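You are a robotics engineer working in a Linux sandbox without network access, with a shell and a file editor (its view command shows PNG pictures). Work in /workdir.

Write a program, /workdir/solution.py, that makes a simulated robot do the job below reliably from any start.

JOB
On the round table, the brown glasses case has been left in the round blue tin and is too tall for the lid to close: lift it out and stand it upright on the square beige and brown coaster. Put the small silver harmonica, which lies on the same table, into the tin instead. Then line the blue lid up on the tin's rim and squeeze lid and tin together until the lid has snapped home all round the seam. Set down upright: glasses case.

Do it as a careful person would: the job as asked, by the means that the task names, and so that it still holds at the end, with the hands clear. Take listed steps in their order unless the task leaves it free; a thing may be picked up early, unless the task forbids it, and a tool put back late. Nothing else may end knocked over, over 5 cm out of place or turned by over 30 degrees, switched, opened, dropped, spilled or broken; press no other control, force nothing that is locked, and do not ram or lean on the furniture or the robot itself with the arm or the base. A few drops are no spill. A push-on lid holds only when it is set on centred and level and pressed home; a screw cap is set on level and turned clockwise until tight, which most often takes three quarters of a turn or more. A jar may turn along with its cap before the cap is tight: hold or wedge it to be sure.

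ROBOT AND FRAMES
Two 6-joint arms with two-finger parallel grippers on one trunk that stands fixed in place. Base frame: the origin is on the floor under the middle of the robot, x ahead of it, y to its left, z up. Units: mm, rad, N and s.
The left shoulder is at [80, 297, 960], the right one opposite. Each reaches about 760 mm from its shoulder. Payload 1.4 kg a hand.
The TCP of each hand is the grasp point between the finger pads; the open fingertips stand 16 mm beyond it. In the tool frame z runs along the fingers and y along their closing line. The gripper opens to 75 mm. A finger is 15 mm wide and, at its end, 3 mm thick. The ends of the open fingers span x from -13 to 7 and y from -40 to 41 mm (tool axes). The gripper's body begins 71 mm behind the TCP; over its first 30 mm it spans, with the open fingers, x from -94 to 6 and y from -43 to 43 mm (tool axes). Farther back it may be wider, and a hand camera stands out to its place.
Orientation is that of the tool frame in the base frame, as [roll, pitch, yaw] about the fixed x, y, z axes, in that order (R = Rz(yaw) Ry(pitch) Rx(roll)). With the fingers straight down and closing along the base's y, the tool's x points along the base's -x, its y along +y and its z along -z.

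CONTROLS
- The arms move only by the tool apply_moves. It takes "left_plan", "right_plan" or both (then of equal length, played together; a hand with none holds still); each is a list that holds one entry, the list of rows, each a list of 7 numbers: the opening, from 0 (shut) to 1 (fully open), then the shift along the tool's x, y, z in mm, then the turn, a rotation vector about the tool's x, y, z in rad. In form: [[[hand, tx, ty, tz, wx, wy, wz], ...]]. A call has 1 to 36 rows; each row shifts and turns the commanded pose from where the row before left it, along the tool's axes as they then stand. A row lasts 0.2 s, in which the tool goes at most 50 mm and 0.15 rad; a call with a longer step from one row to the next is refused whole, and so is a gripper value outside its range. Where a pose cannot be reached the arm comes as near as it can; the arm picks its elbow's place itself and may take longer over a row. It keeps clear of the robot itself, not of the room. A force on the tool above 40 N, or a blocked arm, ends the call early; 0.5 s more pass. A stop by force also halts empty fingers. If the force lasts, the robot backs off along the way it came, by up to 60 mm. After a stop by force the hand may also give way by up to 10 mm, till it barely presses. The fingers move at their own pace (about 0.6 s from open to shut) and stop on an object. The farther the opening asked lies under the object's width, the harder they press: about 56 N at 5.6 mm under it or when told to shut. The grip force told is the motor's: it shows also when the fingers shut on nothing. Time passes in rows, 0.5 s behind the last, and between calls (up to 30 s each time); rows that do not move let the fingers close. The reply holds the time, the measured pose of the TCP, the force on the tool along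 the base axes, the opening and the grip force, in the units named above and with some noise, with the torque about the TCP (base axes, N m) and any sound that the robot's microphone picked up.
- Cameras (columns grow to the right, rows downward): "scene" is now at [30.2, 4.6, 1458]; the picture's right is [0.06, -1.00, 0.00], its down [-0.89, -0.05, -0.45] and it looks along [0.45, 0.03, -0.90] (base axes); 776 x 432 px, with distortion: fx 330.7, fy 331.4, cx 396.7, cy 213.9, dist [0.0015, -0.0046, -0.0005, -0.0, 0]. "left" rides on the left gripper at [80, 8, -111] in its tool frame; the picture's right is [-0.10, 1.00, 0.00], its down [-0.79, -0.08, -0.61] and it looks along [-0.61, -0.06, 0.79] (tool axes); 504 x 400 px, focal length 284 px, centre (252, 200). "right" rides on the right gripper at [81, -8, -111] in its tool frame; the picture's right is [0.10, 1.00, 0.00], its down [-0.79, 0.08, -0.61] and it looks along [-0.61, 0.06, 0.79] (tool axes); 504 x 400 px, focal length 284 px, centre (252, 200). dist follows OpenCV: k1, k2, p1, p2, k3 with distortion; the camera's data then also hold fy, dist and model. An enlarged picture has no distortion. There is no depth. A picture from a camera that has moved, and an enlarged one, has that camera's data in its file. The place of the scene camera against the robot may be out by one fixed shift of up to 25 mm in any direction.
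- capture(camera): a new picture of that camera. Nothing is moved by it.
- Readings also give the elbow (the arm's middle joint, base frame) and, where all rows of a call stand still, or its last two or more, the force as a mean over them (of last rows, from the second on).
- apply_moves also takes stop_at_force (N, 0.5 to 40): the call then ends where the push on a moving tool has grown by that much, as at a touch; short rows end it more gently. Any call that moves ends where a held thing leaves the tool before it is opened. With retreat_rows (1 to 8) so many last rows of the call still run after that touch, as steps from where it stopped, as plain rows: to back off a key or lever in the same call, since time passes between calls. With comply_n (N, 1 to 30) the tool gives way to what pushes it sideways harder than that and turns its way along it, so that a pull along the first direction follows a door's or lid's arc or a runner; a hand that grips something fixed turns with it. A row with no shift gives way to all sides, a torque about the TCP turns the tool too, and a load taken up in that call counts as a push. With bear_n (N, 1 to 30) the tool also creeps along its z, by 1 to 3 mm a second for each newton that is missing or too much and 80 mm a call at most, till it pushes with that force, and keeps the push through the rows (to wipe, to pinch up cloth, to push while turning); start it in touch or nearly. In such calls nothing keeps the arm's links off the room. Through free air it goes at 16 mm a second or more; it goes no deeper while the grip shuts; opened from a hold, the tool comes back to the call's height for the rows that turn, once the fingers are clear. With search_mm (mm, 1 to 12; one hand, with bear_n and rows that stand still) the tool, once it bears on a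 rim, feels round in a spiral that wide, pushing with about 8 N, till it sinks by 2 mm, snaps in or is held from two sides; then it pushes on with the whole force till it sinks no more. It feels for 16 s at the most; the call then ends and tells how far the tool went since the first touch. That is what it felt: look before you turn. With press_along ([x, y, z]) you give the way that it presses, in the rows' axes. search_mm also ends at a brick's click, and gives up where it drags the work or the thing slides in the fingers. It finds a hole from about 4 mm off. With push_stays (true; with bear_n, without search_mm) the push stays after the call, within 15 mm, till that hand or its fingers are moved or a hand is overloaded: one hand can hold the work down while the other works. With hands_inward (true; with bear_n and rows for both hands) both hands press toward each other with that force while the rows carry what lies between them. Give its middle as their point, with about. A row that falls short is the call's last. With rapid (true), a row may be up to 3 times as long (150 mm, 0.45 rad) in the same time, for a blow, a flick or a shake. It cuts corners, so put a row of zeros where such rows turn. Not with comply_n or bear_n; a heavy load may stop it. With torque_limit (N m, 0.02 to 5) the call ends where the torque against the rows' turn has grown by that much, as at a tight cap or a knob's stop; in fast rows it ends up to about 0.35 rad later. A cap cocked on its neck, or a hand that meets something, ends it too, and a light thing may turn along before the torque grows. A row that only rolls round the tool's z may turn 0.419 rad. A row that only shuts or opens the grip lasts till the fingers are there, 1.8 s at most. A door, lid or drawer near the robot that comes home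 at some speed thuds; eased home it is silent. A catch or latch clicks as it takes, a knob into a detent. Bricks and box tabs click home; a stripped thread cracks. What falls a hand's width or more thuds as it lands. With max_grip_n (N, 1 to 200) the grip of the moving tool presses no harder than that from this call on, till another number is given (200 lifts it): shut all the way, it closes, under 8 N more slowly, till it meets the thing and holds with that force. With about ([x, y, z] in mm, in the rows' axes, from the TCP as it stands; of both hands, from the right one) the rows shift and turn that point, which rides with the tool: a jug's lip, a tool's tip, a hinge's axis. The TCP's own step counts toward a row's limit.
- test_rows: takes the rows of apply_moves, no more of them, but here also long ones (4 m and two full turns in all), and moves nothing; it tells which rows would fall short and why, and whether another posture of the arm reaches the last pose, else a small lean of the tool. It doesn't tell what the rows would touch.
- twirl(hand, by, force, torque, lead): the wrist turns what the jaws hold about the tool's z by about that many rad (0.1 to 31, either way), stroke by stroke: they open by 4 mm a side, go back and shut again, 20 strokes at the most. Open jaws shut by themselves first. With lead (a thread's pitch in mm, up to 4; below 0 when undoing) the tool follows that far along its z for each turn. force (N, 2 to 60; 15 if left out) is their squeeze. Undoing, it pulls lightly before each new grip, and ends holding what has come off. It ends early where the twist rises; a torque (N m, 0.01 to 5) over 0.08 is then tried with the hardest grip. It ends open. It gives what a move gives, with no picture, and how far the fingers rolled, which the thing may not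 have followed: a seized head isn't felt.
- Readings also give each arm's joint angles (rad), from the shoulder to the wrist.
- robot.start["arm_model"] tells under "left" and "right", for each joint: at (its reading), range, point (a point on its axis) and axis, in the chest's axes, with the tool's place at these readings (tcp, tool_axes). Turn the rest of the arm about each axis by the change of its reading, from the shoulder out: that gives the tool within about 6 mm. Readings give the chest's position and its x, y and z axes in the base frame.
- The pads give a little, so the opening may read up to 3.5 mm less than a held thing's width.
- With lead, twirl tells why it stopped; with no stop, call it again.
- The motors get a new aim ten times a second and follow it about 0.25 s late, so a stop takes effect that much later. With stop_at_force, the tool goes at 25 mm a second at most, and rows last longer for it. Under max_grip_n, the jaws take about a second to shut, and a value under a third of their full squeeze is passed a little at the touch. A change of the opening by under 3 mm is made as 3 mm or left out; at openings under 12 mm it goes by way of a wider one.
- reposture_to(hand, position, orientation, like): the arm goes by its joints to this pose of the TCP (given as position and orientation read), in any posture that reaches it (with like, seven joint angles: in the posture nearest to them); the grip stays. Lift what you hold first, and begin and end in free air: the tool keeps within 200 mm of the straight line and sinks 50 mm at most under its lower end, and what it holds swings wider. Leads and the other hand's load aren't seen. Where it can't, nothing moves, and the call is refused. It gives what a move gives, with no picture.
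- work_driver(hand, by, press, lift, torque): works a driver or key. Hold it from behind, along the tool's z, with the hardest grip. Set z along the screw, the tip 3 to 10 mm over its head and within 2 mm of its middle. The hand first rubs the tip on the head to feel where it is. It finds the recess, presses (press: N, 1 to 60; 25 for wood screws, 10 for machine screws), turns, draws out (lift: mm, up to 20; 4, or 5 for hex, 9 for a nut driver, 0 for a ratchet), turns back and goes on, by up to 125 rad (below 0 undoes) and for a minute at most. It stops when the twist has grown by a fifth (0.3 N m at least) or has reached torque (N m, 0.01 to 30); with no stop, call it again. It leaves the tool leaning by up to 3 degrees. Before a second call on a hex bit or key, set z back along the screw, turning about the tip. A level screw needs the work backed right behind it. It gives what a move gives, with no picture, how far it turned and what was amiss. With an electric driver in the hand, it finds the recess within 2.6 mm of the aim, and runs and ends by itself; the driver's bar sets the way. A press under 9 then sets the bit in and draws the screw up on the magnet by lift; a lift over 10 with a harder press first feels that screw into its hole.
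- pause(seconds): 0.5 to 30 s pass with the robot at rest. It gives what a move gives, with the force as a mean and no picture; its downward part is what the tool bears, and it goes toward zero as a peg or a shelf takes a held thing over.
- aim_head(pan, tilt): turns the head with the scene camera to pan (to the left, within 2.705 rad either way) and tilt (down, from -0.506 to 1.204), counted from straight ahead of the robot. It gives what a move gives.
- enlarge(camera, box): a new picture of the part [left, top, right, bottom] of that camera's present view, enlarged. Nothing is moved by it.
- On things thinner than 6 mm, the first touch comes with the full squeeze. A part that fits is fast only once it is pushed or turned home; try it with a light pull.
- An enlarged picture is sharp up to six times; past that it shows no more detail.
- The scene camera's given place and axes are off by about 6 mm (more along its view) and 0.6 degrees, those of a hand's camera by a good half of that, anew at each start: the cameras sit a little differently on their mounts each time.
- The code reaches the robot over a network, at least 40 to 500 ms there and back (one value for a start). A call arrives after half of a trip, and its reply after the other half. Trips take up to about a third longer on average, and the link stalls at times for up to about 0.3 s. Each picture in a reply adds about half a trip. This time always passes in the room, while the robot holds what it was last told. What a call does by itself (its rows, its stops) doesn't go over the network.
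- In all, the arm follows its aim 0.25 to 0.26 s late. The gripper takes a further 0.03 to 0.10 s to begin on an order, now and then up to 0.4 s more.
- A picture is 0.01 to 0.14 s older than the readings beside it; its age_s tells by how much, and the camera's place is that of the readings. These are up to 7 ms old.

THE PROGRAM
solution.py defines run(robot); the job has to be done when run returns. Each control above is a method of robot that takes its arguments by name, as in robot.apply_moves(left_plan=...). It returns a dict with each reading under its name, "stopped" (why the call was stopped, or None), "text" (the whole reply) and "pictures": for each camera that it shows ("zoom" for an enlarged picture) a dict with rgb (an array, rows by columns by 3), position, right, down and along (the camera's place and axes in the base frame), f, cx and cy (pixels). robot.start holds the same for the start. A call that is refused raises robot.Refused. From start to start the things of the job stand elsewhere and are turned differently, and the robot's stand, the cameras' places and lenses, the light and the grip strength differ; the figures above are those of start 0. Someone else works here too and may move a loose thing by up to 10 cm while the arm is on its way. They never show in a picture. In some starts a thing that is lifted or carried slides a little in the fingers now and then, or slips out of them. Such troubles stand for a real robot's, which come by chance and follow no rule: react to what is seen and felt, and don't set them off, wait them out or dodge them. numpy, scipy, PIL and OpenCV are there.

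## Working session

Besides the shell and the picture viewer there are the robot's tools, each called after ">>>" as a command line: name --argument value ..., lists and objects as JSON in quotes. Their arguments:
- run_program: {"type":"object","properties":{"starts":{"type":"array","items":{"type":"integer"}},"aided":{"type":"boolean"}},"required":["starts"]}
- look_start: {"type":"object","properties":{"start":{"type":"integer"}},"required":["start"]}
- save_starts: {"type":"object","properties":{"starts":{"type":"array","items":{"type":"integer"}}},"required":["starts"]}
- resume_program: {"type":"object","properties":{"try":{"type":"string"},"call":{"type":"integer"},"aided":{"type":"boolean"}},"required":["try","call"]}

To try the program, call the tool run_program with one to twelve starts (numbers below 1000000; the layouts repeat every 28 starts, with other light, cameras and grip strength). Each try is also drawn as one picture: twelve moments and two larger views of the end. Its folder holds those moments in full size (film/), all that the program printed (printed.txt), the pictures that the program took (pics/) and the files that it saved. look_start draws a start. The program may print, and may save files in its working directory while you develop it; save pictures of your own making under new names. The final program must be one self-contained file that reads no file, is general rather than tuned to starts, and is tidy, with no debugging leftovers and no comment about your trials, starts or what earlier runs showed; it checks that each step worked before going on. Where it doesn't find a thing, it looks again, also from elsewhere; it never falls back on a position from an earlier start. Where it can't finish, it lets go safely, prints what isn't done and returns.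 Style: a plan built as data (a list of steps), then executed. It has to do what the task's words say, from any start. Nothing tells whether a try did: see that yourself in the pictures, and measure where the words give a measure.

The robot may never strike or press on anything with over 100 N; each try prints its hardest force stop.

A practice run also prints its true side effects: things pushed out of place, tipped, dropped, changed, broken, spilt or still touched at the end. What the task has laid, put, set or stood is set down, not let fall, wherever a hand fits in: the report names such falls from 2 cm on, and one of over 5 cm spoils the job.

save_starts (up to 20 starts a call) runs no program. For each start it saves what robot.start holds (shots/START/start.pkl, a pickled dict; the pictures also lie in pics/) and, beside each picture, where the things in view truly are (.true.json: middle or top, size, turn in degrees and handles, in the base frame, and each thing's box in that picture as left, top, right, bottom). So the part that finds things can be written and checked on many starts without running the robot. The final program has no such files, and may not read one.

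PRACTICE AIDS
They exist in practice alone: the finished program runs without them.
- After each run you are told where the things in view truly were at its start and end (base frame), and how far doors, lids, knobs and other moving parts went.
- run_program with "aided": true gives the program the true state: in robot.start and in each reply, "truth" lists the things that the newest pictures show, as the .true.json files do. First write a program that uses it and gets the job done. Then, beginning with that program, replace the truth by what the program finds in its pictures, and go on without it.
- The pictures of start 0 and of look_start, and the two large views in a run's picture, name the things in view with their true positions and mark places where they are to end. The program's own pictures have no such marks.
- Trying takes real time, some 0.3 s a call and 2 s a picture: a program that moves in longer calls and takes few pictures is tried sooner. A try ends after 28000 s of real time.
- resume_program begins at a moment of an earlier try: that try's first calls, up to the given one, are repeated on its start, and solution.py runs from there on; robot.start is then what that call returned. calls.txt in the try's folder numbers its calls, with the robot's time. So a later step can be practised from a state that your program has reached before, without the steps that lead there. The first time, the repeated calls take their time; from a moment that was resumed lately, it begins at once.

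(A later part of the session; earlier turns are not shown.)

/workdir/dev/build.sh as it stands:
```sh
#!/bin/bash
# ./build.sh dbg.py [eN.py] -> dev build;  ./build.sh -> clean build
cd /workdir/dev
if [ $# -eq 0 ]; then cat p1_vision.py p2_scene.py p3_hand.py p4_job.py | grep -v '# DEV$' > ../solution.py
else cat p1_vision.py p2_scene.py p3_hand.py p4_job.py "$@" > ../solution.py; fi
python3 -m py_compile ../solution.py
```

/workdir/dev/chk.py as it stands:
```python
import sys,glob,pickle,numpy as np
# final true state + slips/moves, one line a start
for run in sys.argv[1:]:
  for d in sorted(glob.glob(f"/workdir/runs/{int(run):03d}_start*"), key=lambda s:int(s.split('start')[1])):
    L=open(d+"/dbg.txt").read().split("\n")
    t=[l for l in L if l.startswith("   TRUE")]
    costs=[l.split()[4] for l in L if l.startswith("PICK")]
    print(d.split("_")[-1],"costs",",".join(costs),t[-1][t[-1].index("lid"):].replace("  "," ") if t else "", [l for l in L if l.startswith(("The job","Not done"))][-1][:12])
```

```bash
cd /workdir/dev && cat p1_vision.py; cat dbg.py
```

```text
"""Swap the glasses case in the tin for the harmonica, then close the tin.

The things are found by fitting their outlines to edges in the pictures. The head camera
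maps the table; each hand measures its own true pose against that map before it acts.
Units are mm, rad and N. A frame is a 4 x 4 matrix; a thing's origin is the middle of its foot.
"""
import re
from collections import namedtuple
from contextlib import contextmanager
from itertools import product

import cv2
import numpy as np
from numpy.linalg import inv, norm
from scipy.linalg import block_diag
from scipy.spatial.transform import Rotation

DEG = np.pi / 180
UP = np.array([0.0, 0.0, 1.0])
FLAT = np.array([1.0, 1.0, 0.0])

TABLE_RADIUS = 260.0
TIN_RADIUS, TIN_HEIGHT, TIN_FLOOR = 97.3, 85.0, 4.0
LID_RADIUS, LID_TOP, LID_HEIGHT, KNOB_WIDTH = 100.4, 18.5, 34.0, 20.0
LID_PROFILE = np.array([(LID_RADIUS, 1.0), (LID_RADIUS, 13.0), (98.5, 16.5), (95.0, LID_TOP)])
LID_SEAT = 72.0
COASTER_FACE, COASTER_HEIGHT = 90.4, 5.0
CASE_SIZE = np.array([76.0, 44.0, 90.0])
HARMONICA_SIZE = np.array([102.0, 28.0, 21.0])
FULL_GAP = 75.0


class Trouble(Exception):
    """A step did not work out as expected."""


# ---------------------------------------------------------------------------- geometry

def frame(position=(0, 0, 0), axes=None):
    result = np.eye(4)
    result[:3, 3] = position
    if axes is not None:
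        result[:3, :3] = axes
    return result


def turn(vector):
    return Rotation.from_rotvec(vector).as_matrix()


def standing(position, yaw=0.0):
    return frame(position, turn(UP * yaw))


def yaw_of(pose):
    return np.arctan2(pose[1, 0], pose[0, 0])


def apply(pose, points):
    return np.asarray(points, float) @ pose[:3, :3].T + pose[:3, 3]


def shifted(pose, shift):
    return frame(shift) @ pose


def nudged(pose, change):
    """The pose shifted by change[:3] and turned by change[3:] about its own origin."""
    change = np.asarray(change, float)
    result = np.tile(pose, change.shape[:-1] + (1, 1))
    result[..., :3, 3] += change[..., :3]
    result[..., :3, :3] = turn(change[..., 3:]) @ pose[..., :3, :3]
    return result


def change_between(start, end):
    """The change for which nudged(start, change) is end."""
    spin = Rotation.from_matrix(end[:3, :3] @ start[:3, :3].T).as_rotvec()
    return np.r_[end[:3, 3] - start[:3, 3], spin]


def is_small(change, tolerance):
    """Whether a change is within so many mm, and half as many degrees."""
    return norm(change[:3]) < tolerance and norm(change[3:]) < (0.5 + tolerance / 2) * DEG


def spread(shift, spin):
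    """The covariance of a change, from standard deviations: one for all axes or one for each."""
    return np.diag(np.r_[np.broadcast_to(shift, 3), np.broadcast_to(spin, 3)].astype(float) ** 2 + 1e-12)


def unit(vectors):
    return vectors / (norm(vectors, axis=-1, keepdims=True) + 1e-12)


def compass(count):
    """Level unit vectors, evenly spaced all round."""
    angles = np.linspace(0, 2 * np.pi, count, endpoint=False)
    return np.c_[np.cos(angles), np.sin(angles), np.zeros(count)]


# ---------------------------------------------------------------------------- outlines
# An outline is what an eye at a given place (in the thing's frame) sees of a thing: edges,
# each with its kind of contrast, its points, their tangents and the model's slack in mm.

Edge = namedtuple("Edge", "kind points tangents slack")


def polyline(corners, counts):
    points, tangents = [], []
    for start, end, count in zip(corners, corners[1:], counts):
        points.append(start + np.linspace(0.14, 0.86, count)[:, None] * (end - start))
        tangents.append(np.tile(unit(end - start), (count, 1)))
    return np.vstack(points), np.vstack(tangents)


def rectangle(length, width, height, counts):
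    signs = np.array([(1, -1, 1), (1, 1, 1), (-1, 1, 1), (-1, -1, 1), (1, -1, 1)])
    return polyline(signs * [length / 2, width / 2, height], counts * 2)


def lathe(profile, eye, count=72):
    """The outline of a round, flat thing with a profile of (radius, height) pairs."""
    out = compass(count)
    points = profile[None, :, :1] * out[:, None] + profile[None, :, 1:] * UP
    rays = points - eye
    widest = np.argmax(np.einsum("ijk,ik->ij", rays, out) / np.abs(rays[..., 2]), axis=1)
    return points[np.arange(count), widest], np.cross(UP, out)


def silhouette(cloud, eye, count=48):
    """The outline of a convex thing, given by points on its surface."""
    ahead = unit(cloud.mean(0) - eye)
    across = unit(np.cross(ahead, [0.3, 1.0, 0.1]))
    rays = cloud - eye
    flat = 1000 * np.c_[rays @ across, rays @ np.cross(ahead, across)] / (rays @ ahead)[:, None]
    hull = cv2.convexHull(flat.astype(np.float32), returnPoints=False, clockwise=True)[:, 0]
    hull = np.r_[hull, hull[0]]
    way = np.r_[0, np.cumsum(norm(np.diff(flat[hull], axis=0), axis=1))]
    marks = np.linspace(0, way[-1], count, endpoint=False)

    def at(place):
        return np.array([np.interp(place, way[:-1], axis, period=way[-1]) for axis in cloud[hull[:-1]].T]).T

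    return at(marks), unit(at(marks + way[-1] / 100) - at(marks - way[-1] / 100))


def rounded_box(size, radius):
    """Points on the surface of a box with rounded edges."""
    index = np.arange(600) + 0.5
    height = 1 - index / 300
    ring = np.sqrt(1 - height ** 2)
    ball = np.c_[ring * np.cos(2.39996 * index), ring * np.sin(2.39996 * index), height]
    return np.sign(ball) * (np.array(size) / 2 - radius) + radius * ball + UP * size[2] / 2


CASE_SKIN = rounded_box((81.0, 47.0, 93.0), 21.0)


def tin_outline(eye):
    out = compass(72)
    along = np.cross(UP, out)
    near = np.sum(out * unit(eye - TIN_RADIUS * out), axis=1) > 0.15
    return [Edge("rim", TIN_RADIUS * out + UP * TIN_HEIGHT, along, 0.3),
            Edge("blue", TIN_RADIUS * out[near], along[near], 0.4)]


def lid_outline(eye):
    return [Edge("blue", *lathe(LID_PROFILE, eye), 0.4)]


def table_outline(eye):
    profile = np.array([(TABLE_RADIUS - 2, 0.0), (TABLE_RADIUS + 2, -8.0), (TABLE_RADIUS - 2, -16.0)])
    return [Edge("any", *lathe(profile, eye, 96), 3.0)]


def coaster_outline(eye):
    return [Edge("bright", *rectangle(COASTER_FACE, COASTER_FACE, COASTER_HEIGHT, [10, 10]), 0.4)]


def harmonica_outline(eye):
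    return [Edge("bright", *rectangle(98.0, 25.0, 18.5, [6, 12]), 1.5)]


def case_outline(eye):
    return [Edge("brown", *silhouette(CASE_SKIN, eye), 1.5)]


def fingers_outline(eye):
    """The tips of the fully open fingers, in the tool frame."""
    corners = np.array([(-29.8, 37.5, -15), (-5.7, 37.5, 15.7), (6.3, 37.5, 16), (6.3, 40.3, 16), (6.3, 44.7, -8)])
    return [Edge("any", *polyline(corners * [1, side, 1], [12, 6, 4, 10]), 0.2) for side in (1, -1)]


OUTLINES = {"table": table_outline, "tin": tin_outline, "lid": lid_outline, "coaster": coaster_outline,
            "harmonica": harmonica_outline, "case": case_outline, "fingers": fingers_outline}


# ---------------------------------------------------------------------------- pictures

# For each kind of edge: the channel that falls across it, outward, and by how much at least.
CONTRASTS = {"blue": ("blue", 0.12), "bright": ("red", 0.18), "brown": ("brown", 0.08)}
DIRECTIONS = 16


class View:
    """A picture without distortion, with the camera's frame as the robot reads it."""

    def __init__(self, picture):
        axes = np.array([picture["right"], picture["down"], picture["along"]], float).T
        self.camera = frame(picture["position"], Rotation.from_matrix(axes).as_matrix())
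        self.focal = picture["f"]
        self.centre = np.array([picture["cx"], picture["cy"]]) - 0.5
        self.rgb = np.asarray(picture["rgb"])
        self.size = np.array(self.rgb.shape[1::-1])
        smooth = cv2.GaussianBlur(self.rgb.astype(np.float32), (0, 0), 0.7) + 12
        red, green, blue = np.log(smooth).transpose(2, 0, 1)
        light = np.log(smooth.mean(2))
        self.channels = {"light": light, "red": np.ascontiguousarray(red), "blue": blue - red,
                         "brown": red - green - 0.2 * light}
        self.maps = {}

    def pixels(self, points):
        """Where points given in the camera's frame show."""
        return self.centre + self.focal * points[..., :2] / np.maximum(points[..., 2:], 1)

    def inside(self, pixels):
        return np.all((pixels > 4) & (pixels < self.size - 5), axis=-1)

    def mask(self, corners, margin):
        """The pixels that a convex solid covers, given its corners in the camera's frame."""
        mask = np.zeros(self.rgb.shape[:2], np.uint8)
        cv2.fillConvexPoly(mask, cv2.convexHull(self.pixels(corners).astype(np.int32)), 1)
        return cv2.dilate(mask, np.ones((2 * margin + 1,) * 2)) > 0

    def trace(self, seen, edge):
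        """Pixels and outward normals of an edge; seen is the thing's frame (or many) in the camera's."""
        axes = np.swapaxes(seen[..., :3, :3], -1, -2)
        points = edge.points @ axes + seen[..., None, :3, 3]
        pixels = self.pixels(points)
        along = unit(self.pixels(points + 0.1 * edge.tangents @ axes) - pixels)
        return pixels, along[..., ::-1] * [-1, 1]

    def sample(self, channel, pixels):
        pixels = pixels.astype(np.float32)
        return cv2.remap(self.channels[channel], pixels[..., 0], pixels[..., 1], cv2.INTER_LINEAR,
                         borderMode=cv2.BORDER_REPLICATE)

    def is_brown(self, seen):
        """Whether the picture is as brown within the case's outline as round it, or browner."""
        pixels = self.trace(seen, case_outline(inv(seen)[:3, 3])[0])[0]
        rings = pixels.mean(0) + np.multiply.outer([0.3, 0.6, 1.15, 1.3], pixels - pixels.mean(0))
        values = self.sample("brown", rings)
        return np.median(values[:2]) > np.median(values[2:]) - 0.04

    def nearest_edges(self, kind, pixels, normals, reach):
        """How far along each normal the likeliest edge lies, and how clear it is (0 to 1)."""
        steps = np.arange(-reach - 3, reach + 3.01, 0.5)
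        line = pixels[:, None] + steps[None, :, None] * normals[:, None]
        side = 1.5 * normals[:, None, ::-1] * [1, -1]

        def profile(channel):
            return sum(self.sample(channel, line + k * side) for k in (-1, 0, 1)) / 3

        def fall(channel, least):
            values = profile(channel)
            return (values[:, 4:-8] - values[:, 8:-4]) / least

        strength = fall(*CONTRASTS[kind]) if kind in CONTRASTS else np.hypot(fall("light", 0.15), fall("blue", 0.12))
        if kind == "rim":
            light = profile("light")
            ridge = light[:, 6:-6] - np.maximum(light[:, 2:-10], light[:, 10:-2])
            strength = 0.3 * strength + np.maximum(ridge / 0.1, 0)
        steps, rows = steps[6:-6], np.arange(len(pixels))
        best = np.argmax(np.minimum(strength, 2 + 0.3 * strength) * np.exp(-0.5 * (steps / reach) ** 2), axis=1)
        for _ in range(3):
            middle = np.clip(best, 1, len(steps) - 2)
            before, peak, after = (strength[rows, middle + k] for k in (-1, 0, 1))
            best = middle - 1 + np.argmax([before, peak, after], axis=0)
        fine = np.clip(0.5 * (after - before) / np.maximum(2 * peak - before - after, 1e-6), -1, 1)
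        return steps[middle] + 0.5 * fine, np.clip(peak - 0.4, 0, 1)

    def edge_map(self, kind):
        """For each direction, at half size: how clear an edge of this kind lies close by (0 to 1)."""
        if kind not in self.maps:
            def falls(channel, least):
                slope = [cv2.Sobel(self.channels[channel], cv2.CV_32F, *order) / 4 for order in ((1, 0), (0, 1))]
                floor = 0.6 * np.hypot(*slope)
                return np.array([cv2.max(-x * slope[0] - y * slope[1] - floor, 0.0)
                                 for x, y, _ in compass(DIRECTIONS).tolist()]) / (0.4 * least)

            def widened(layer):
                layer = cv2.dilate(np.clip(cv2.blur(layer, (2, 2)) - 0.4, 0, 1), np.ones((5, 5)))
                return cv2.GaussianBlur(layer[::2, ::2], (0, 0), 1)

            if kind in CONTRASTS:
                layers = falls(*CONTRASTS[kind])
            else:
                layers = np.maximum(falls("light", 0.15), falls("blue", 0.12))
                layers = np.maximum(layers, np.roll(layers, DIRECTIONS // 2, axis=0))
            self.maps[kind] = np.array([widened(layer) for layer in layers])
        return self.maps[kind]

    def support(self, seen, edge):
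        """For many frames of a thing in the camera's: how well the picture bears out each point of an edge."""
        pixels, normals = self.trace(seen, edge)
        direction = np.round(np.arctan2(normals[..., 1], normals[..., 0]) * DIRECTIONS / (2 * np.pi)).astype(int)
        cells = np.round(np.clip(pixels, 0, self.size - 2) / 2).astype(int)
        values = self.edge_map(edge.kind)[direction % DIRECTIONS, cells[..., 1], cells[..., 0]]
        return np.where(self.inside(pixels), values, 0.25)


# ---------------------------------------------------------------------------- fitting
# A model maps unknowns (one vector, or many as rows) to a list of sightings. A fit holds the best
# values with their covariance, and counts for each thing its matched and its visible outline points.

Sighting = namedtuple("Sighting", "name view camera pose")
Fit = namedtuple("Fit", "values covariance matched visible")
NARROWING = (8, 5, 4, 3, 3)


def visible_edges(sighting, hidden):
    """The parts of an outline that lie in the picture and that the test hidden does not rule out."""
    seen = inv(sighting.camera) @ sighting.pose
    edges = []
    for edge in OUTLINES[sighting.name](inv(seen)[:3, 3]):
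        if len(edge.points):
            keep = sighting.view.inside(sighting.view.trace(seen, edge)[0])
            if hidden:
                keep &= ~hidden(sighting, apply(sighting.pose, edge.points))
            if keep.any():
                edges.append(edge._replace(points=edge.points[keep], tangents=edge.tangents[keep]))
    return edges


def refine(model, mean, covariance, values, reaches=NARROWING, hidden=None):
    """Robust least squares on the distances of outline points from the edges within each reach (pixels) in turn."""
    stiffness = inv(covariance)
    steps = 1e-3 * np.sqrt(np.diag(covariance))
    for reach in reaches:
        parts, names = [], []
        varied = model(values + np.diag(steps))
        for sighting, other in zip(model(values), varied):
            view, seen = sighting.view, inv(sighting.camera) @ sighting.pose
            for edge in visible_edges(sighting, hidden):
                pixels, normals = view.trace(seen, edge)
                slack = np.hypot(0.8, edge.slack * view.focal / apply(seen, edge.points)[:, 2])
                offsets, clarity = view.nearest_edges(edge.kind, pixels, normals, int(max(reach, 2 * slack.mean())))
                moved = view.trace(inv(other.camera) @ other.pose, edge)[0] - pixels
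                parts.append(np.c_[offsets, clarity, slack, np.sum(moved * normals, axis=-1).T / steps])
                names += [sighting.name] * len(pixels)
        if not parts:
            return Fit(mean, covariance, {}, {})
        data = np.vstack(parts)
        (offsets, clarity, slack), slopes = data[:, :3].T, data[:, 3:]
        change = np.zeros(len(values))
        for width in np.geomspace(reach / 2, reach / 6, 5):
            scale = np.maximum(width, slack)
            weights = clarity / (scale + (offsets - slopes @ change) ** 2 / scale) ** 2
            normal = slopes.T @ (slopes * weights[:, None]) + stiffness
            change = np.linalg.solve(normal, slopes.T @ (weights * offsets) + stiffness @ (mean - values))
        values = values + change
    good = (np.abs(offsets - slopes @ change) < 1.6 * slack) & (clarity > 0.3)
    names = np.array(names)
    return Fit(values, inv(normal), {name: int(good[names == name].sum()) for name in set(names)},
               {name: int(np.sum(names == name)) for name in set(names)})


def support(model, values, centre, hidden):
    """For each row of values: how many of the outline points that show at centre the pictures bear out."""
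    total = np.zeros(len(values))
    for sighting, many in zip(model(centre), model(values)):
        seen = inv(many.camera) @ many.pose
        for edge in visible_edges(sighting, hidden):
            total += sighting.view.support(seen, edge).sum(-1)
    return total


def search(model, mean, covariance, hidden=None, draws=2500):
    """Draw guesses from the prior, breed the best of them and refine a few distinct ones."""
    random = np.random.default_rng(0)
    root = np.linalg.cholesky(covariance)
    guesses = random.normal(size=(draws, len(mean))) * 1.2
    for width in (0.45, 0.2, 0.0):
        scores = support(model, mean + guesses @ root.T, mean, hidden) - 0.3 * np.sum(guesses ** 2, axis=1)
        best = guesses[np.argsort(-scores)[:40]]
        guesses = np.vstack([best, np.repeat(best, 25, axis=0) + width * random.normal(size=(1000, len(mean)))])
    starts = [np.zeros(len(mean)), best[0], best[np.argmax(norm(best - best[0], axis=1))]]
    fits = [refine(model, mean, covariance, mean + root @ start, hidden=hidden) for start in starts]
    return max(fits, key=lambda fit: sum(fit.matched.values()) - 0.3 * norm(inv(root) @ (fit.values - mean)) ** 2)


def share(fit, name):
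    """The part of a thing's visible outline that a fit matched."""
    return fit.matched.get(name, 0) / max(fit.visible.get(name, 0), 1)


# ======== dev harness
import pickle, time
np.set_printoptions(precision=1, suppress=True, linewidth=170)
TRUE = {}
_print = print
def print(*a):
    with open("dbg.txt", "a") as f: _print(*a, file=f)
    if str(a[0]).startswith(("Trouble", "Not done", "The job")): _print(*a)
NAMES = {"tin": "biscuit tin", "lid": "lid", "coaster": "coaster", "case": "glasses case", "harmonica": "harmonica"}
COUNT = [0]
LM = {"case": "coaster", "harmonica": "tin", "lid": "tin"}
def draw(view, sightings, hidden, tag):
    im = np.ascontiguousarray(view.rgb.copy())
    for s in sightings:
        if s.view is not view: continue
        for e in visible_edges(s, hidden):
            for u, v in view.trace(inv(s.camera) @ s.pose, e)[0]:
                cv2.circle(im, (int(round(u * 4)), int(round(v * 4))), 4, (255, 0, 0), -1, cv2.LINE_AA, 2)
    COUNT[0] += 1
    cv2.putText(im, f"{COUNT[0]} {tag}", (4, 16), 0, 0.55, (255, 255, 0), 1)
    cv2.imwrite(f"o{COUNT[0]:02d}.png", im[:, :, ::-1])
    return COUNT[0]
def vec(v): return np.r_[v[:3], np.degrees(v[3:])]
def _debug(self, view, sightings, fit, hidden, far=None):
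    k = draw(view, sightings, hidden, self.side)
    if far: draw(far, sightings, hidden, "head")
    e = fit.values[:6]
    print(f" look#{k} {self.side[0]}", vec(self.coordinates(nudged(self.reading, e))), "err", vec(e),
          " ".join(f"{n[:3]}{fit.matched[n]}/{fit.visible[n]}" for n in fit.visible))
    if far:
        p = sightings[0].pose; q = sightings[-1].pose; t = TRUE.get("lid"); u = TRUE.get("biscuit tin")
        print("    LID off", p[:3, 3] + 17 * p[:3, 2] - 17 * UP - q[:3, 3], "axis", np.degrees(p[:2, 2]), "TRUE", t and u and (np.array(t["centre"]) - [*u["centre"][:2], 677], t["tilt"], u["centre"][:2]))
def _report(job, missing):
    t = job.table; o = t.place("tin") if "tin" in t.poses else np.zeros(3)
    k = draw(t.overview, [Sighting(n, t.overview, t.camera, p) for n, p in t.poses.items()], t.hidden, "survey")
    im = cv2.imread(f"o{k:02d}.png"); im[np.abs(t.free_width) < 2] = (0, 255, 0); cv2.imwrite(f"o{k:02d}.png", im)
    print(f"SURVEY#{k} tin", o, " ".join(f"{n[:3]} {p[:3, 3] - o} {yaw_of(p) / DEG:.0f}" for n, p in t.poses.items() if n not in ("tin", "table")), "missing", missing)
    if TRUE:
        u = np.array([*TRUE["biscuit tin"]["centre"][:2], 660])
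        print("   TRUE tin", u, " ".join(f"{n[:3]} {np.r_[TRUE[m]['centre'][:2], TRUE[m]['foot_top_z'][0]] - u} {TRUE[m]['yaw']:.0f}/{TRUE[m]['tilt']}" for n, m in NAMES.items() if n != "tin" and m in TRUE))
    keep(t, *job.hands)
Job.report = _report
_pick = Job.pick
def pick(job, name, way):
    h = way.hand
    print(f"PICK {name} {h.side} cost {way.cost:.0f} gap {way.gap}", vec(h.coordinates(job.table.poses[name] @ way.hold)), "off", way.hold[:3, 3], "goal", way.goal[:3, 3], round(yaw_of(way.goal) / DEG), "twist", round((yaw_of(way.hold) - yaw_of(way.settled)) / DEG), "leeway", h.leeway(job.table.poses[name] @ way.hold), h.leeway(job.table.poses[way.landmark] @ way.goal @ way.settled))
    _pick(job, name, way)
    print("    gripped gap", h.gap, "grip change", vec(change_between(inv(way.settled), h.grip)))
Job.pick = pick
_cal = Hand.calibrate
def cal(h):
    m = h.mount; _cal(h); print("    calibrated", h.calibrated, vec(change_between(m, h.mount)))
Hand.calibrate = cal
_run = run
def run(robot):
    robot = Spy(robot)
    try: _run(robot)
    finally: robot.save()
Hand.debug = _debug
class Spy:
    def __init__(s, robot):
        s.r = robot; s.start = robot.start; s.Refused = robot.Refused; s.note(robot.start); s.n = 0; s.log = []; s.loud = False
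    def note(s, r):
        for t in r.get("truth") or []:
            if isinstance(t, dict) and "centre" in t and "key" not in t["name"]: TRUE[t["name"]] = t
    def __getattr__(s, name):
        f = getattr(s.r, name)
        def call(**k):
            r = f(**k); s.n += 1; s.note(r)
            s.log.append((name, k, {a: b for a, b in r.items() if a != "truth"}, dict(TRUE)))
            if name == "apply_moves":
                extra = [l for l in r["text"].split("\n") if l.strip() and not l.startswith(("time_s", "left", "right", "chest", "head"))]
                for h in ("left", "right"):
                    if h + "_plan" in k and (s.loud or extra or r["stopped"]):
                        print(f"  c{s.n} t{r['time_s']:.0f} {h[0]} p", np.array(r[h + "_position"]), "F", np.array(r[h + "_contact_force"]), "gap", r[h + "_finger_gap"], r[h + "_grasp_force"], r["stopped"] or "", extra or "")
            return r
        return call
    def save(s): pickle.dump(s.log, open("log.pkl", "wb")); pickle.dump(s.start, open("start.pkl", "wb"))
def tell(robot, *names):
    robot.capture(camera="scene")
    for n in names:
        t = TRUE.get(NAMES[n]); print("   TRUE", n, t and (t["centre"], t["yaw"], t["tilt"], t["foot_top_z"]))
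def keep(table, *hands):
    pickle.dump((table.poses, table.camera, dict(table.lens), [{k: v for k, v in h.__dict__.items() if k not in ("robot", "table")} for h in hands]), open(f"state{table.robot.n}.pkl", "wb"))
def restore(robot, path):
    poses, camera, lens, hs = pickle.load(open(path, "rb"))
    table = Table.__new__(Table); table.robot, table.poses, table.camera, table.lens = robot, poses, camera, lens
    hands = []
    for d in hs:
        h = Hand.__new__(Hand); h.__dict__.update(d); h.robot, h.table = robot, table; hands.append(h)
    return table, hands
```

```bash
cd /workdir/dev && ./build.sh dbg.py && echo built
```

```text
built
```

>>> run_program --starts '[37,38,39,40,41,61]' --aided true

```text
start 37: the program ran to its end; ended at 188 s after 133 calls; force stops 0; side effects: none; picture: runs/021_start37/film.png
truly, at the start (base frame, mm): glasses case middle [430.0, 230.0, 709.0], turned 90.0 degrees; coaster middle [565.0, 120.0, 662.0], turned 90.0 degrees; harmonica middle [534.0, -59.0, 670.0], turned 75.0 degrees; biscuit tin top [430.0, 230.0, 664.0], turned 90.0 degrees; biscuit tin middle [430.0, 230.0, 702.0], turned 90.0 degrees; lid middle [390.0, 20.0, 677.0], turned 90.0 degrees; controller piano seventh c key middle [264.0, 517.0, 758.0], slid to -0.0 (shut 0.0, open 10.0); controller piano sixth b key middle [245.0, 514.0, 758.0], slid to -0.0 (shut 0.0, open 10.0); controller piano seventh d key middle [290.0, 519.0, 758.0], slid to -0.0 (shut 0.0, open 10.0); controller piano seventh e key middle [315.0, 521.0, 758.0], slid to -0.0 (shut 0.0, open 10.0); controller piano sixth a key middle [220.0, 512.0, 758.0], slid to -0.0 (shut 0.0, open 10.0); controller piano seventh f key middle [335.0, 521.0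, 758.0], slid to -0.0 (shut 0.0, open 10.0); controller piano sixth g key middle [195.0, 509.0, 758.0], slid to -0.0 (shut 0.0, open 10.0); controller piano seventh g key middle [360.0, 524.0, 758.0], slid to -0.0 (shut 0.0, open 10.0); controller piano sixth f key middle [170.0, 507.0, 758.0], slid to -0.0 (shut 0.0, open 10.0); controller piano seventh a key middle [385.0, 526.0, 758.0], slid to -0.0 (shut 0.0, open 10.0)
truly, at the end (base frame, mm): glasses case middle [567.0, 121.0, 710.0], turned 179.0 degrees; coaster middle [565.0, 120.0, 662.0], turned 90.0 degrees; biscuit tin middle [430.0, 230.0, 702.0], turned 90.0 degrees; controller piano sixth b key middle [245.0, 514.0, 758.0], slid to -0.0 (shut 0.0, open 10.0); controller piano sixth a key middle [220.0, 512.0, 758.0], slid to -0.0 (shut 0.0, open 10.0); controller piano seventh c key middle [264.0, 517.0, 758.0], slid to -0.0 (shut 0.0, open 10.0); controller piano sixth a sharp key middle [231.0, 548.0, 770.0], slid to -0.0 (shut 0.0, open 10.0); controller piano sixth g key middle [195.0, 509.0, 758.0], slid to -0.0 (shut 0.0, open 10.0); controller piano sixth g sharp key middle [205.0, 545.0, 770.0], slid to -0.0 (shut 0.0, open 10.0); controller piano seventh d key middle [290.0, 519.0, 758.0], slid to -0.0 (shut 0.0, open 10.0); controller piano seventh c sharp key middle [273.0, 551.0, 770.0], slid to -0.0 (shut 0.0, open 10.0); controller piano sixth f key middle [170.0, 507.0, 758.0], slid to -0.0 (shut 0.0, open 10.0); controller piano sixth f sharp key middle [178.0, 543.0, 770.0], slid to -0.0 (shut 0.0, open 10.0); controller piano seventh d sharp key middle [301.0, 554.0, 770.0], slid to -0.0 (shut 0.0, open 10.0); controller piano seventh e key middle [315.0, 521.0, 758.0], slid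 to -0.0 (shut 0.0, open 10.0); controller piano sixth e key middle [151.0, 507.0, 758.0], slid to -0.0 (shut 0.0, open 10.0)
truly, parts that move: controller piano seventh c key slides from 0 (shut) to 10 (open) mm: -0 at the start, -0 to -0 on the way, -0 at the end; controller piano sixth b key slides from 0 (shut) to 10 (open) mm: -0 at the start, -0 to -0 on the way, -0 at the end; controller piano seventh d key slides from 0 (shut) to 10 (open) mm: -0 at the start, -0 to -0 on the way, -0 at the end; controller piano seventh e key slides from 0 (shut) to 10 (open) mm: -0 at the start, -0 to -0 on the way, -0 at the end; controller piano sixth a key slides from 0 (shut) to 10 (open) mm: -0 at the start, -0 to -0 on the way, -0 at the end; controller piano seventh f key slides from 0 (shut) to 10 (open) mm: -0 at the start, -0 to -0 on the way, -0 at the end; controller piano sixth g key slides from 0 (shut) to 10 (open) mm: -0 at the start, -0 to -0 on the way, -0 at the end; controller piano seventh g key slides from 0 (shut) to 10 (open) mm: -0 at the start, -0 to -0 on the way, -0 at the end
The job is done.

start 38: the program ran to its end; ended at 255 s after 165 calls; force stops 0; side effects: none; picture: runs/021_start38/film.png
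truly, at the start (base frame, mm): glasses case middle [430.0, 230.0, 709.0], turned 90.0 degrees; coaster middle [565.0, 120.0, 662.0], turned 90.0 degrees; harmonica middle [549.0, -35.0, 670.0], turned -70.0 degrees; biscuit tin top [430.0, 230.0, 664.0], turned 90.0 degrees; biscuit tin middle [430.0, 230.0, 702.0], turned 90.0 degrees; controller piano seventh d key middle [290.0, 519.0, 758.0], slid to -0.0 (shut 0.0, open 10.0); controller piano seventh e key middle [316.0, 521.0, 758.0], slid to -0.0 (shut 0.0, open 10.0); controller piano seventh c key middle [264.0, 516.0, 758.0], slid to -0.0 (shut 0.0, open 10.0); controller piano seventh f key middle [335.0, 521.0, 758.0], slid to -0.0 (shut 0.0, open 10.0); controller piano sixth b key middle [246.0, 514.0, 758.0], slid to -0.0 (shut 0.0, open 10.0); controller piano seventh g key middle [360.0, 524.0, 758.0], slid to -0.0 (shut 0.0, open 10.0); controller piano sixth a key middle [220.0, 511.0, 758.0], slid to -0.0 (shut 0.0, open 10.0); controller piano seventh a key middle [385.0, 526.0, 758.0], slid to -0.0 (shut 0.0, open 10.0); lid middle [390.0, 20.0, 677.0], turned 90.0 degrees; controller piano sixth g key middle [195.0, 509.0, 758.0], slid to -0.0 (shut 0.0, open 10.0); controller piano seventh d sharp key middle [301.0, 554.0, 770.0], slid to -0.0 (shut 0.0, open 10.0)
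truly, at the end (base frame, mm): glasses case middle [567.0, 119.0, 710.0], turned 180.0 degrees; coaster middle [565.0, 120.0, 662.0], turned 90.0 degrees; biscuit tin middle [430.0, 230.0, 702.0], turned 90.0 degrees; controller piano sixth b key middle [246.0, 514.0, 758.0], slid to -0.0 (shut 0.0, open 10.0); controller piano sixth a key middle [220.0, 511.0, 758.0], slid to -0.0 (shut 0.0, open 10.0); controller piano seventh c key middle [264.0, 516.0, 758.0], slid to -0.0 (shut 0.0, open 10.0); controller piano sixth g key middle [195.0, 509.0, 758.0], slid to -0.0 (shut 0.0, open 10.0); controller piano sixth a sharp key middle [231.0, 548.0, 770.0], slid to -0.0 (shut 0.0, open 10.0); controller piano seventh d key middle [290.0, 519.0, 758.0], slid to -0.0 (shut 0.0, open 10.0); controller piano sixth g sharp key middle [205.0, 545.0, 770.0], slid to -0.0 (shut 0.0, open 10.0); controller piano seventh c sharp key middle [273.0, 551.0, 770.0], slid to -0.0 (shut 0.0, open 10.0); controller piano sixth f key middle [170.0, 507.0, 758.0], slid to -0.0 (shut 0.0, open 10.0); controller piano sixth f sharp key middle [178.0, 543.0, 770.0], slid to -0.0 (shut 0.0, open 10.0); controller piano seventh e key middle [316.0, 521.0, 758.0], slid to -0.0 (shut 0.0, open 10.0); controller piano seventh d sharp key middle [301.0, 554.0, 770.0], slid to -0.0 (shut 0.0, open 10.0); controller piano seventh f key middle [335.0, 521.0, 758.0], slid to -0.0 (shut 0.0, open 10.0)
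truly, parts that move: controller piano seventh d key slides from 0 (shut) to 10 (open) mm: -0 at the start, -0 to -0 on the way, -0 at the end; controller piano seventh e key slides from 0 (shut) to 10 (open) mm: -0 at the start, -0 to -0 on the way, -0 at the end; controller piano seventh c key slides from 0 (shut) to 10 (open) mm: -0 at the start, -0 to -0 on the way, -0 at the end; controller piano seventh f key slides from 0 (shut) to 10 (open) mm: -0 at the start, -0 to -0 on the way, -0 at the end; controller piano sixth b key slides from 0 (shut) to 10 (open) mm: -0 at the start, -0 to -0 on the way, -0 at the end; controller piano seventh g key slides from 0 (shut) to 10 (open) mm: -0 at the start, -0 to -0 on the way, -0 at the end; controller piano sixth a key slides from 0 (shut) to 10 (open) mm: -0 at the start, -0 to -0 on the way, -0 at the end; controller piano seventh a key slides from 0 (shut) to 10 (open) mm: -0 at the start, -0 to -0 on the way, -0 at the end
Trouble: the coaster is not where it was
The job is done.

start 39: the program ran to its end; ended at 170 s after 120 calls; force stops 0; side effects: none; picture: runs/021_start39/film.png
truly, at the start (base frame, mm): glasses case middle [380.0, 280.0, 709.0], turned 90.0 degrees; coaster middle [515.0, 170.0, 662.0], turned 90.0 degrees; harmonica middle [588.0, -6.0, 670.0], turned 157.0 degrees; biscuit tin top [380.0, 280.0, 664.0], turned 90.0 degrees; biscuit tin middle [380.0, 280.0, 702.0], turned 90.0 degrees; lid middle [340.0, 70.0, 677.0], turned 90.0 degrees; controller piano seventh f key middle [284.0, 571.0, 758.0], slid to -0.0 (shut 0.0, open 10.0); controller piano seventh g key middle [310.0, 574.0, 758.0], slid to -0.0 (shut 0.0, open 10.0); controller piano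 seventh e key middle [265.0, 571.0, 758.0], slid to -0.0 (shut 0.0, open 10.0); controller piano seventh d key middle [240.0, 569.0, 758.0], slid to -0.0 (shut 0.0, open 10.0); controller piano seventh a key middle [335.0, 576.0, 758.0], slid to -0.0 (shut 0.0, open 10.0); controller piano seventh c key middle [214.0, 567.0, 758.0], slid to -0.0 (shut 0.0, open 10.0); controller piano seventh b key middle [360.0, 578.0, 758.0], slid to -0.0 (shut 0.0, open 10.0); controller piano sixth b key middle [195.0, 564.0, 758.0], slid to -0.0 (shut 0.0, open 10.0); stand magnifier middle [570.0, 310.0, 733.0], turned 82.0 degrees; controller piano eighth c key middle [380.0, 589.0, 758.0], slid to -0.0 (shut 0.0, open 10.0)
truly, at the end (base frame, mm): glasses case middle [515.0, 170.0, 710.0], turned -90.0 degrees; coaster middle [515.0, 170.0, 662.0], turned 90.0 degrees; biscuit tin middle [380.0, 280.0, 702.0], turned 90.0 degrees; mixer gain knob middle [425.0, -413.0, 896.0], turned to 108.0 degrees (shut 0.0, open 270.0); mixer spare plug middle [470.0, -407.0, 945.0], turned 60.0 degrees; controller piano seventh d key middle [240.0, 569.0, 758.0], slid to -0.0 (shut 0.0, open 10.0); controller piano seventh c key middle [214.0, 567.0, 758.0], slid to -0.0 (shut 0.0, open 10.0); controller piano seventh e key middle [265.0, 571.0, 758.0], slid to -0.0 (shut 0.0, open 10.0); controller piano sixth b key middle [195.0, 564.0, 758.0], slid to -0.0 (shut 0.0, open 10.0); mixer mic plug middle [455.0, -432.0, 945.0], turned 60.0 degrees; controller piano seventh f key middle [284.0, 571.0, 758.0], slid to -0.0 (shut 0.0, open 10.0); controller piano sixth a key middle [170.0, 562.0, 758.0], slid to -0.0 (shut 0.0, open 10.0); controller piano seventh g key middle [310.0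, 574.0, 758.0], slid to -0.0 (shut 0.0, open 10.0); controller piano seventh c sharp key middle [223.0, 601.0, 770.0], slid to -0.0 (shut 0.0, open 10.0); controller piano seventh d sharp key middle [251.0, 604.0, 770.0], slid to -0.0 (shut 0.0, open 10.0); controller piano sixth a sharp key middle [181.0, 598.0, 770.0], slid to -0.0 (shut 0.0, open 10.0)
truly, parts that move: controller piano seventh f key slides from 0 (shut) to 10 (open) mm: -0 at the start, -0 to -0 on the way, -0 at the end; controller piano seventh g key slides from 0 (shut) to 10 (open) mm: -0 at the start, -0 to -0 on the way, -0 at the end; controller piano seventh e key slides from 0 (shut) to 10 (open) mm: -0 at the start, -0 to -0 on the way, -0 at the end; controller piano seventh d key slides from 0 (shut) to 10 (open) mm: -0 at the start, -0 to -0 on the way, -0 at the end; controller piano seventh a key slides from 0 (shut) to 10 (open) mm: -0 at the start, -0 to -0 on the way, -0 at the end; controller piano seventh c key slides from 0 (shut) to 10 (open) mm: -0 at the start, -0 to -0 on the way, -0 at the end; controller piano seventh b key slides from 0 (shut) to 10 (open) mm: -0 at the start, -0 to -0 on the way, -0 at the end; controller piano sixth b key slides from 0 (shut) to 10 (open) mm: -0 at the start, -0 to -0 on the way, -0 at the end
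The job is done.

start 40: the program ran to its end; ended at 264 s after 139 calls; force stops 0; side effects: none; picture: runs/021_start40/film.png
truly, at the start (base frame, mm): glasses case middle [480.0, 230.0, 709.0], turned 90.0 degrees; coaster middle [615.0, 120.0, 662.0], turned 90.0 degrees; harmonica middle [590.0, -28.0, 670.0], turned -86.0 degrees; biscuit tin top [480.0, 230.0, 664.0], turned 90.0 degrees; biscuit tin middle [480.0, 230.0, 702.0], turned 90.0 degrees; controller piano sixth b key middle [295.0, 514.0, 758.0], slid to -0.0 (shut 0.0, open 10.0); controller piano seventh c key middle [314.0, 517.0, 758.0], slid to -0.0 (shut 0.0, open 10.0); controller piano seventh d key middle [340.0, 519.0, 758.0], slid to -0.0 (shut 0.0, open 10.0); controller piano sixth a key middle [270.0, 512.0, 758.0], slid to -0.0 (shut 0.0, open 10.0); controller piano seventh e key middle [365.0, 521.0, 758.0], slid to -0.0 (shut 0.0, open 10.0); controller piano sixth g key middle [245.0, 509.0, 758.0], slid to -0.0 (shut 0.0, open 10.0); controller piano seventh f key middle [385.0, 521.0, 758.0], slid to -0.0 (shut 0.0, open 10.0); controller piano sixth f key middle [220.0, 507.0, 758.0], slid to -0.0 (shut 0.0, open 10.0); controller piano seventh g key middle [410.0, 524.0, 758.0], slid to -0.0 (shut 0.0, open 10.0); controller piano seventh c sharp key middle [323.0, 552.0, 770.0], slid to -0.0 (shut 0.0, open 10.0); controller piano sixth a sharp key middle [281.0, 548.0, 770.0], slid to -0.0 (shut 0.0, open 10.0)
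truly, at the end (base frame, mm): glasses case middle [618.0, 119.0, 710.0], turned -180.0 degrees; coaster middle [615.0, 120.0, 662.0], turned 90.0 degrees; biscuit tin middle [480.0, 230.0, 702.0], turned 90.0 degrees; controller piano sixth g key middle [245.0, 509.0, 758.0], slid to -0.0 (shut 0.0, open 10.0); controller piano sixth f key middle [220.0, 507.0, 758.0], slid to -0.0 (shut 0.0, open 10.0); controller piano sixth a key middle [270.0, 512.0, 758.0], slid to -0.0 (shut 0.0, open 10.0); controller piano sixth e key middle [201.0, 507.0, 758.0], slid to -0.0 (shut 0.0, open 10.0); controller piano sixth f sharp key middle [228.0, 543.0, 770.0], slid to -0.0 (shut 0.0, open 10.0); controller piano sixth g sharp key middle [255.0, 545.0, 770.0], slid to -0.0 (shut 0.0, open 10.0); controller piano sixth b key middle [295.0, 514.0, 758.0], slid to -0.0 (shut 0.0, open 10.0); controller piano sixth a sharp key middle [281.0, 548.0, 770.0], slid to -0.0 (shut 0.0, open 10.0); controller piano sixth d sharp key middle [186.0, 539.0, 770.0], slid to -0.0 (shut 0.0, open 10.0); controller piano sixth d key middle [175.0, 505.0, 758.0], slid to -0.0 (shut 0.0, open 10.0); controller piano seventh c key middle [314.0, 517.0, 758.0], slid to -0.0 (shut 0.0, open 10.0); controller piano seventh c sharp key middle [323.0, 552.0, 770.0], slid to -0.0 (shut 0.0, open 10.0); controller piano seventh d key middle [340.0, 519.0, 758.0], slid to -0.0 (shut 0.0, open 10.0)
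truly, parts that move: controller piano sixth b key slides from 0 (shut) to 10 (open) mm: -0 at the start, -0 to -0 on the way, -0 at the end; controller piano seventh c key slides from 0 (shut) to 10 (open) mm: -0 at the start, -0 to -0 on the way, -0 at the end; controller piano seventh d key slides from 0 (shut) to 10 (open) mm: -0 at the start, -0 to -0 on the way, -0 at the end; controller piano sixth a key slides from 0 (shut) to 10 (open) mm: -0 at the start, -0 to -0 on the way, -0 at the end; controller piano seventh e key slides from 0 (shut) to 10 (open) mm: -0 at the start, -0 to -0 on the way, -0 at the end; controller piano sixth g key slides from 0 (shut) to 10 (open) mm: -0 at the start, -0 to -0 on the way, -0 at the end; controller piano seventh f key slides from 0 (shut) to 10 (open) mm: -0 at the start, -0 to -0 on the way, -0 at the end; controller piano sixth f key slides from 0 (shut) to 10 (open) mm: -0 at the start, -0 to -0 on the way, -0 at the end
The job is done.

start 41: the program ran to its end; ended at 200 s after 134 calls; force stops 0; side effects: none; picture: runs/021_start41/film.png
truly, at the start (base frame, mm): glasses case middle [480.0, 230.0, 709.0], turned 90.0 degrees; coaster middle [615.0, 120.0, 662.0], turned 90.0 degrees; harmonica middle [609.0, -67.0, 670.0], turned -9.0 degrees; biscuit tin top [480.0, 230.0, 664.0], turned 90.0 degrees; biscuit tin middle [480.0, 230.0, 702.0], turned 90.0 degrees; lid middle [440.0, 20.0, 677.0], turned 90.0 degrees; controller piano seventh f key middle [385.0, 521.0, 758.0], slid to -0.0 (shut 0.0, open 10.0); controller piano seventh e key middle [365.0, 521.0, 758.0], slid to -0.0 (shut 0.0, open 10.0); controller piano seventh d key middle [340.0, 519.0, 758.0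], slid to -0.0 (shut 0.0, open 10.0); controller piano seventh g key middle [410.0, 524.0, 758.0], slid to -0.0 (shut 0.0, open 10.0); controller piano seventh c key middle [314.0, 517.0, 758.0], slid to -0.0 (shut 0.0, open 10.0); controller piano seventh a key middle [435.0, 526.0, 758.0], slid to -0.0 (shut 0.0, open 10.0); controller piano sixth b key middle [295.0, 514.0, 758.0], slid to -0.0 (shut 0.0, open 10.0); controller piano seventh b key middle [460.0, 528.0, 758.0], slid to -0.0 (shut 0.0, open 10.0); controller piano sixth a key middle [270.0, 512.0, 758.0], slid to -0.0 (shut 0.0, open 10.0); controller piano seventh f sharp key middle [393.0, 558.0, 770.0], slid to -0.0 (shut 0.0, open 10.0)
truly, at the end (base frame, mm): glasses case middle [621.0, 119.0, 710.0], turned 179.0 degrees; coaster middle [615.0, 120.0, 662.0], turned 90.0 degrees; biscuit tin middle [480.0, 230.0, 702.0], turned 90.0 degrees; controller piano sixth g key middle [245.0, 509.0, 758.0], slid to -0.0 (shut 0.0, open 10.0); controller piano sixth f key middle [220.0, 507.0, 758.0], slid to -0.0 (shut 0.0, open 10.0); controller piano sixth a key middle [270.0, 512.0, 758.0], slid to -0.0 (shut 0.0, open 10.0); controller piano sixth f sharp key middle [228.0, 543.0, 770.0], slid to -0.0 (shut 0.0, open 10.0); controller piano sixth g sharp key middle [255.0, 545.0, 770.0], slid to -0.0 (shut 0.0, open 10.0); controller piano sixth e key middle [201.0, 507.0, 758.0], slid to -0.0 (shut 0.0, open 10.0); controller piano sixth b key middle [295.0, 514.0, 758.0], slid to -0.0 (shut 0.0, open 10.0); controller piano sixth a sharp key middle [281.0, 548.0, 770.0], slid to -0.0 (shut 0.0, open 10.0); controller piano sixth d sharp key middle [186.0, 539.0, 770.0], slid to -0.0 (shut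 0.0, open 10.0); controller piano sixth d key middle [175.0, 505.0, 758.0], slid to -0.0 (shut 0.0, open 10.0); controller piano seventh c key middle [314.0, 517.0, 758.0], slid to -0.0 (shut 0.0, open 10.0); controller piano seventh c sharp key middle [323.0, 552.0, 770.0], slid to -0.0 (shut 0.0, open 10.0); controller piano seventh d key middle [340.0, 519.0, 758.0], slid to -0.0 (shut 0.0, open 10.0)
truly, parts that move: controller piano seventh f key slides from 0 (shut) to 10 (open) mm: -0 at the start, -0 to -0 on the way, -0 at the end; controller piano seventh e key slides from 0 (shut) to 10 (open) mm: -0 at the start, -0 to -0 on the way, -0 at the end; controller piano seventh d key slides from 0 (shut) to 10 (open) mm: -0 at the start, -0 to -0 on the way, -0 at the end; controller piano seventh g key slides from 0 (shut) to 10 (open) mm: -0 at the start, -0 to -0 on the way, -0 at the end; controller piano seventh c key slides from 0 (shut) to 10 (open) mm: -0 at the start, -0 to -0 on the way, -0 at the end; controller piano seventh a key slides from 0 (shut) to 10 (open) mm: -0 at the start, -0 to -0 on the way, -0 at the end; controller piano sixth b key slides from 0 (shut) to 10 (open) mm: -0 at the start, -0 to -0 on the way, -0 at the end; controller piano seventh b key slides from 0 (shut) to 10 (open) mm: -0 at the start, -0 to -0 on the way, -0 at the end
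The job is done.

start 61: the program ran to its end; ended at 257 s after 175 calls; force stops 0; side effects: none; picture: runs/021_start61/film.png
truly, at the start (base frame, mm): glasses case middle [480.0, 280.0, 709.0], turned 90.0 degrees; coaster middle [615.0, 170.0, 662.0], turned 90.0 degrees; harmonica middle [677.0, 17.0, 670.0], turned 60.0 degrees; biscuit tin top [480.0, 280.0, 664.0], turned 90.0 degrees; biscuit tin middle [480.0, 280.0, 702.0], turned 90.0 degrees; controller piano seventh d key middle [340.0, 569.0, 758.0], slid to -0.0 (shut 0.0, open 10.0); controller piano seventh e key middle [365.0, 571.0, 758.0], slid to -0.0 (shut 0.0, open 10.0); controller piano seventh c key middle [314.0, 567.0, 758.0], slid to -0.0 (shut 0.0, open 10.0); controller piano seventh f key middle [384.0, 571.0, 758.0], slid to -0.0 (shut 0.0, open 10.0); controller piano sixth b key middle [295.0, 564.0, 758.0], slid to -0.0 (shut 0.0, open 10.0); controller piano seventh g key middle [410.0, 574.0, 758.0], slid to -0.0 (shut 0.0, open 10.0); controller piano sixth a key middle [270.0, 562.0, 758.0], slid to -0.0 (shut 0.0, open 10.0); controller piano seventh a key middle [435.0, 576.0, 758.0], slid to -0.0 (shut 0.0, open 10.0); controller piano seventh d sharp key middle [351.0, 604.0, 770.0], slid to -0.0 (shut 0.0, open 10.0); controller piano seventh c sharp key middle [323.0, 602.0, 770.0], slid to -0.0 (shut 0.0, open 10.0); controller piano sixth g key middle [245.0, 559.0, 758.0], slid to -0.0 (shut 0.0, open 10.0)
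truly, at the end (base frame, mm): glasses case middle [618.0, 170.0, 710.0], turned 180.0 degrees; coaster middle [615.0, 170.0, 662.0], turned 90.0 degrees; biscuit tin middle [480.0, 280.0, 702.0], turned 90.0 degrees; controller piano sixth g key middle [245.0, 559.0, 758.0], slid to -0.0 (shut 0.0, open 10.0); controller piano sixth f key middle [220.0, 557.0, 758.0], slid to -0.0 (shut 0.0, open 10.0); controller piano sixth a key middle [270.0, 562.0, 758.0], slid to -0.0 (shut 0.0, open 10.0); controller piano sixth e key middle [201.0, 557.0, 758.0], slid to -0.0 (shut 0.0, open 10.0); controller piano sixth b key middle [295.0, 564.0, 758.0], slid to -0.0 (shut 0.0, open 10.0); controller piano sixth d key middle [175.0, 555.0, 758.0], slid to -0.0 (shut 0.0, open 10.0); controller piano sixth f sharp key middle [228.0, 593.0, 770.0], slid to -0.0 (shut 0.0, open 10.0); controller piano sixth g sharp key middle [255.0, 595.0, 770.0], slid to -0.0 (shut 0.0, open 10.0); controller piano seventh c key middle [314.0, 567.0, 758.0], slid to -0.0 (shut 0.0, open 10.0); controller piano sixth d sharp key middle [186.0, 589.0, 770.0], slid to -0.0 (shut 0.0, open 10.0); controller piano sixth a sharp key middle [281.0, 598.0, 770.0], slid to -0.0 (shut 0.0, open 10.0); controller piano seventh d key middle [340.0, 569.0, 758.0], slid to -0.0 (shut 0.0, open 10.0); controller piano seventh c sharp key middle [323.0, 602.0, 770.0], slid to -0.0 (shut 0.0, open 10.0)
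truly, parts that move: controller piano seventh d key slides from 0 (shut) to 10 (open) mm: -0 at the start, -0 to -0 on the way, -0 at the end; controller piano seventh e key slides from 0 (shut) to 10 (open) mm: -0 at the start, -0 to -0 on the way, -0 at the end; controller piano seventh c key slides from 0 (shut) to 10 (open) mm: -0 at the start, -0 to -0 on the way, -0 at the end; controller piano seventh f key slides from 0 (shut) to 10 (open) mm: -0 at the start, -0 to -0 on the way, -0 at the end; controller piano sixth b key slides from 0 (shut) to 10 (open) mm: -0 at the start, -0 to -0 on the way, -0 at the end; controller piano seventh g key slides from 0 (shut) to 10 (open) mm: -0 at the start, -0 to -0 on the way, -0 at the end; controller piano sixth a key slides from 0 (shut) to 10 (open) mm: -0 at the start, -0 to -0 on the way, -0 at the end; controller piano seventh a key slides from 0 (shut) to 10 (open) mm: -0 at the start, -0 to -0 on the way, -0 at the end
Trouble: the harmonica slipped out of the fingers
Trouble: the harmonica slipped out of the fingers
The job is done.
```

```bash
cd /workdir/dev && python3 chk.py 021; python3 slide.py 021 | grep -v slid; grep -n -B8 -A6 "not where" ../runs/021_start38/dbg.txt | cut -c1-220
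```

```text
start37 costs 39,34,19,2 lid [ 0. 0. 71.] 90/0 coa [ 135. -110.  0.] 90/0 cas [ 137. -109.  5.] 179/0 har [1. 0. 4.] 0/0 The job is d
start38 costs 45,32,32,11,0 lid [ 0. 0. 71.] 120/0 coa [ 135. -110.  0.] 90/0 cas [ 137. -111.  5.] 180/0 har [6. 0. 4.] -29/0 The job is d
start39 costs 34,34,0 lid [ 0. 0. 71.] 121/0 coa [ 135. -110.  0.] 90/0 cas [ 135. -110.  5.] -90/0 har [4. 2. 4.] -180/0 The job is d
start40 costs 75,40,17,4 lid [ 0. 0. 71.] 105/0 coa [ 135. -110.  0.] 90/0 cas [ 138. -111.  5.] -180/0 har [2. 1. 4.] 180/0 The job is d
start41 costs 52,43,19,2 lid [ 0. 0. 71.] 120/0 coa [ 135. -110.  0.] 90/0 cas [ 141. -111.  5.] 179/0 har [ 2. -1. 4.] 0/0 The job is d
start61 costs 190,83,72,37,16,0 lid [ 0. 0. 71.] 120/0 coa [ 135. -110.  0.] 90/0 cas [ 138. -110.  5.] 180/0 har [3. 0. 4.] 0/0 The job is d
021_start37
021_start38
021_start39
021_start40
021_start41
021_start61
    c29 MOVED harm [26. -9.  1.]
    c32(+3) LOST harm at [633.   8. 670.] tilt 0 stopped in row 8 (ri
    c49(+1) LOST harm at [631.   9. 670.] tilt 0 stopped in row 6 (ri
20- look#11 l [432.5 204.3 822.9 -88.5  32.7  -0.1] err [ 10.8 -14.4  11.1  -0.   -0.4  -3.3] tin43/43 har27/29 coa12/12 lid27/36 tab22/30 cas27/27
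21- look#12 l [438.6 215.1 796.5 -90.5  30.9   0.2] err [ 10.4 -15.7  11.5  -0.4  -0.4  -3.7] tin39/43 har21/24 coa10/10 lid15/21 tab12/16 cas34/34
22- look#13 l [440.2 221.2 734.5 -89.6  30.2  -0.1] err [ 11.3 -16.7  11.4  -0.5  -0.2  -3.8] cas31/37 tin31/35
23-    gripped gap 43.4 grip change [-0.7  0.   0.2 -0.   0.1 -0. ]
24-    case slide -1.0
25-    case slide 0.8
26- look#14 l [569.5 112.2 853.6  -0.5  29.2   2.4] err [ 12.7 -10.4   4.4   1.9   1.3  -3.7] tab11/13 coa4/14
27- look#15 l [569.2 112.2 854.3  -0.5  28.7   2.6] err [ 12.4 -10.4   5.1   2.1   1.7  -3.6] tab11/13 coa4/14
28:Trouble: the coaster is not where it was
29-SURVEY#16 tin [437.7 215.  670.7] lid [ -41.7 -209.6    0. ] -0 coa [ 134.  -110.8    0. ] -0 cas [3.  2.5 4. ] 92 har [ -90.3 -243.3   17. ] 120 missing []
30-   TRUE tin [430. 230. 660.] lid [ -40. -210.    0.] 90/0 coa [ 135. -110.    0.] 90/0 cas [2. 2. 4.] 91/0 har [ -89. -244.   16.] -60/4
31-Next: stand the glasses case on the coaster
32-PICK case left cost 32 gap 74 [440.5 221.5 733.6 -88.3  30.    0. ] off [ 4.  -0.  58.9] goal [0. 0. 5.] 180 twist 0 leeway [177.6 231.4   1.4] [ 83.  233.4  -0.4]
33- look#17 l [436.4 227.  821.  -87.8  29.6   0.1] err [ 11.3 -15.6  10.9  -0.3  -0.2  -3.6] tin46/47 har20/22 coa12/13 lid25/30 tab25/32 cas35/35
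34- look#18 l [439.8 221.4 793.5 -89.1  29.9  -0.4] err [ 11.3 -15.   11.3  -0.3  -0.3  -3.9] tin45/46 har19/22 coa3/3 lid15/19 tab10/17 cas36/38
```

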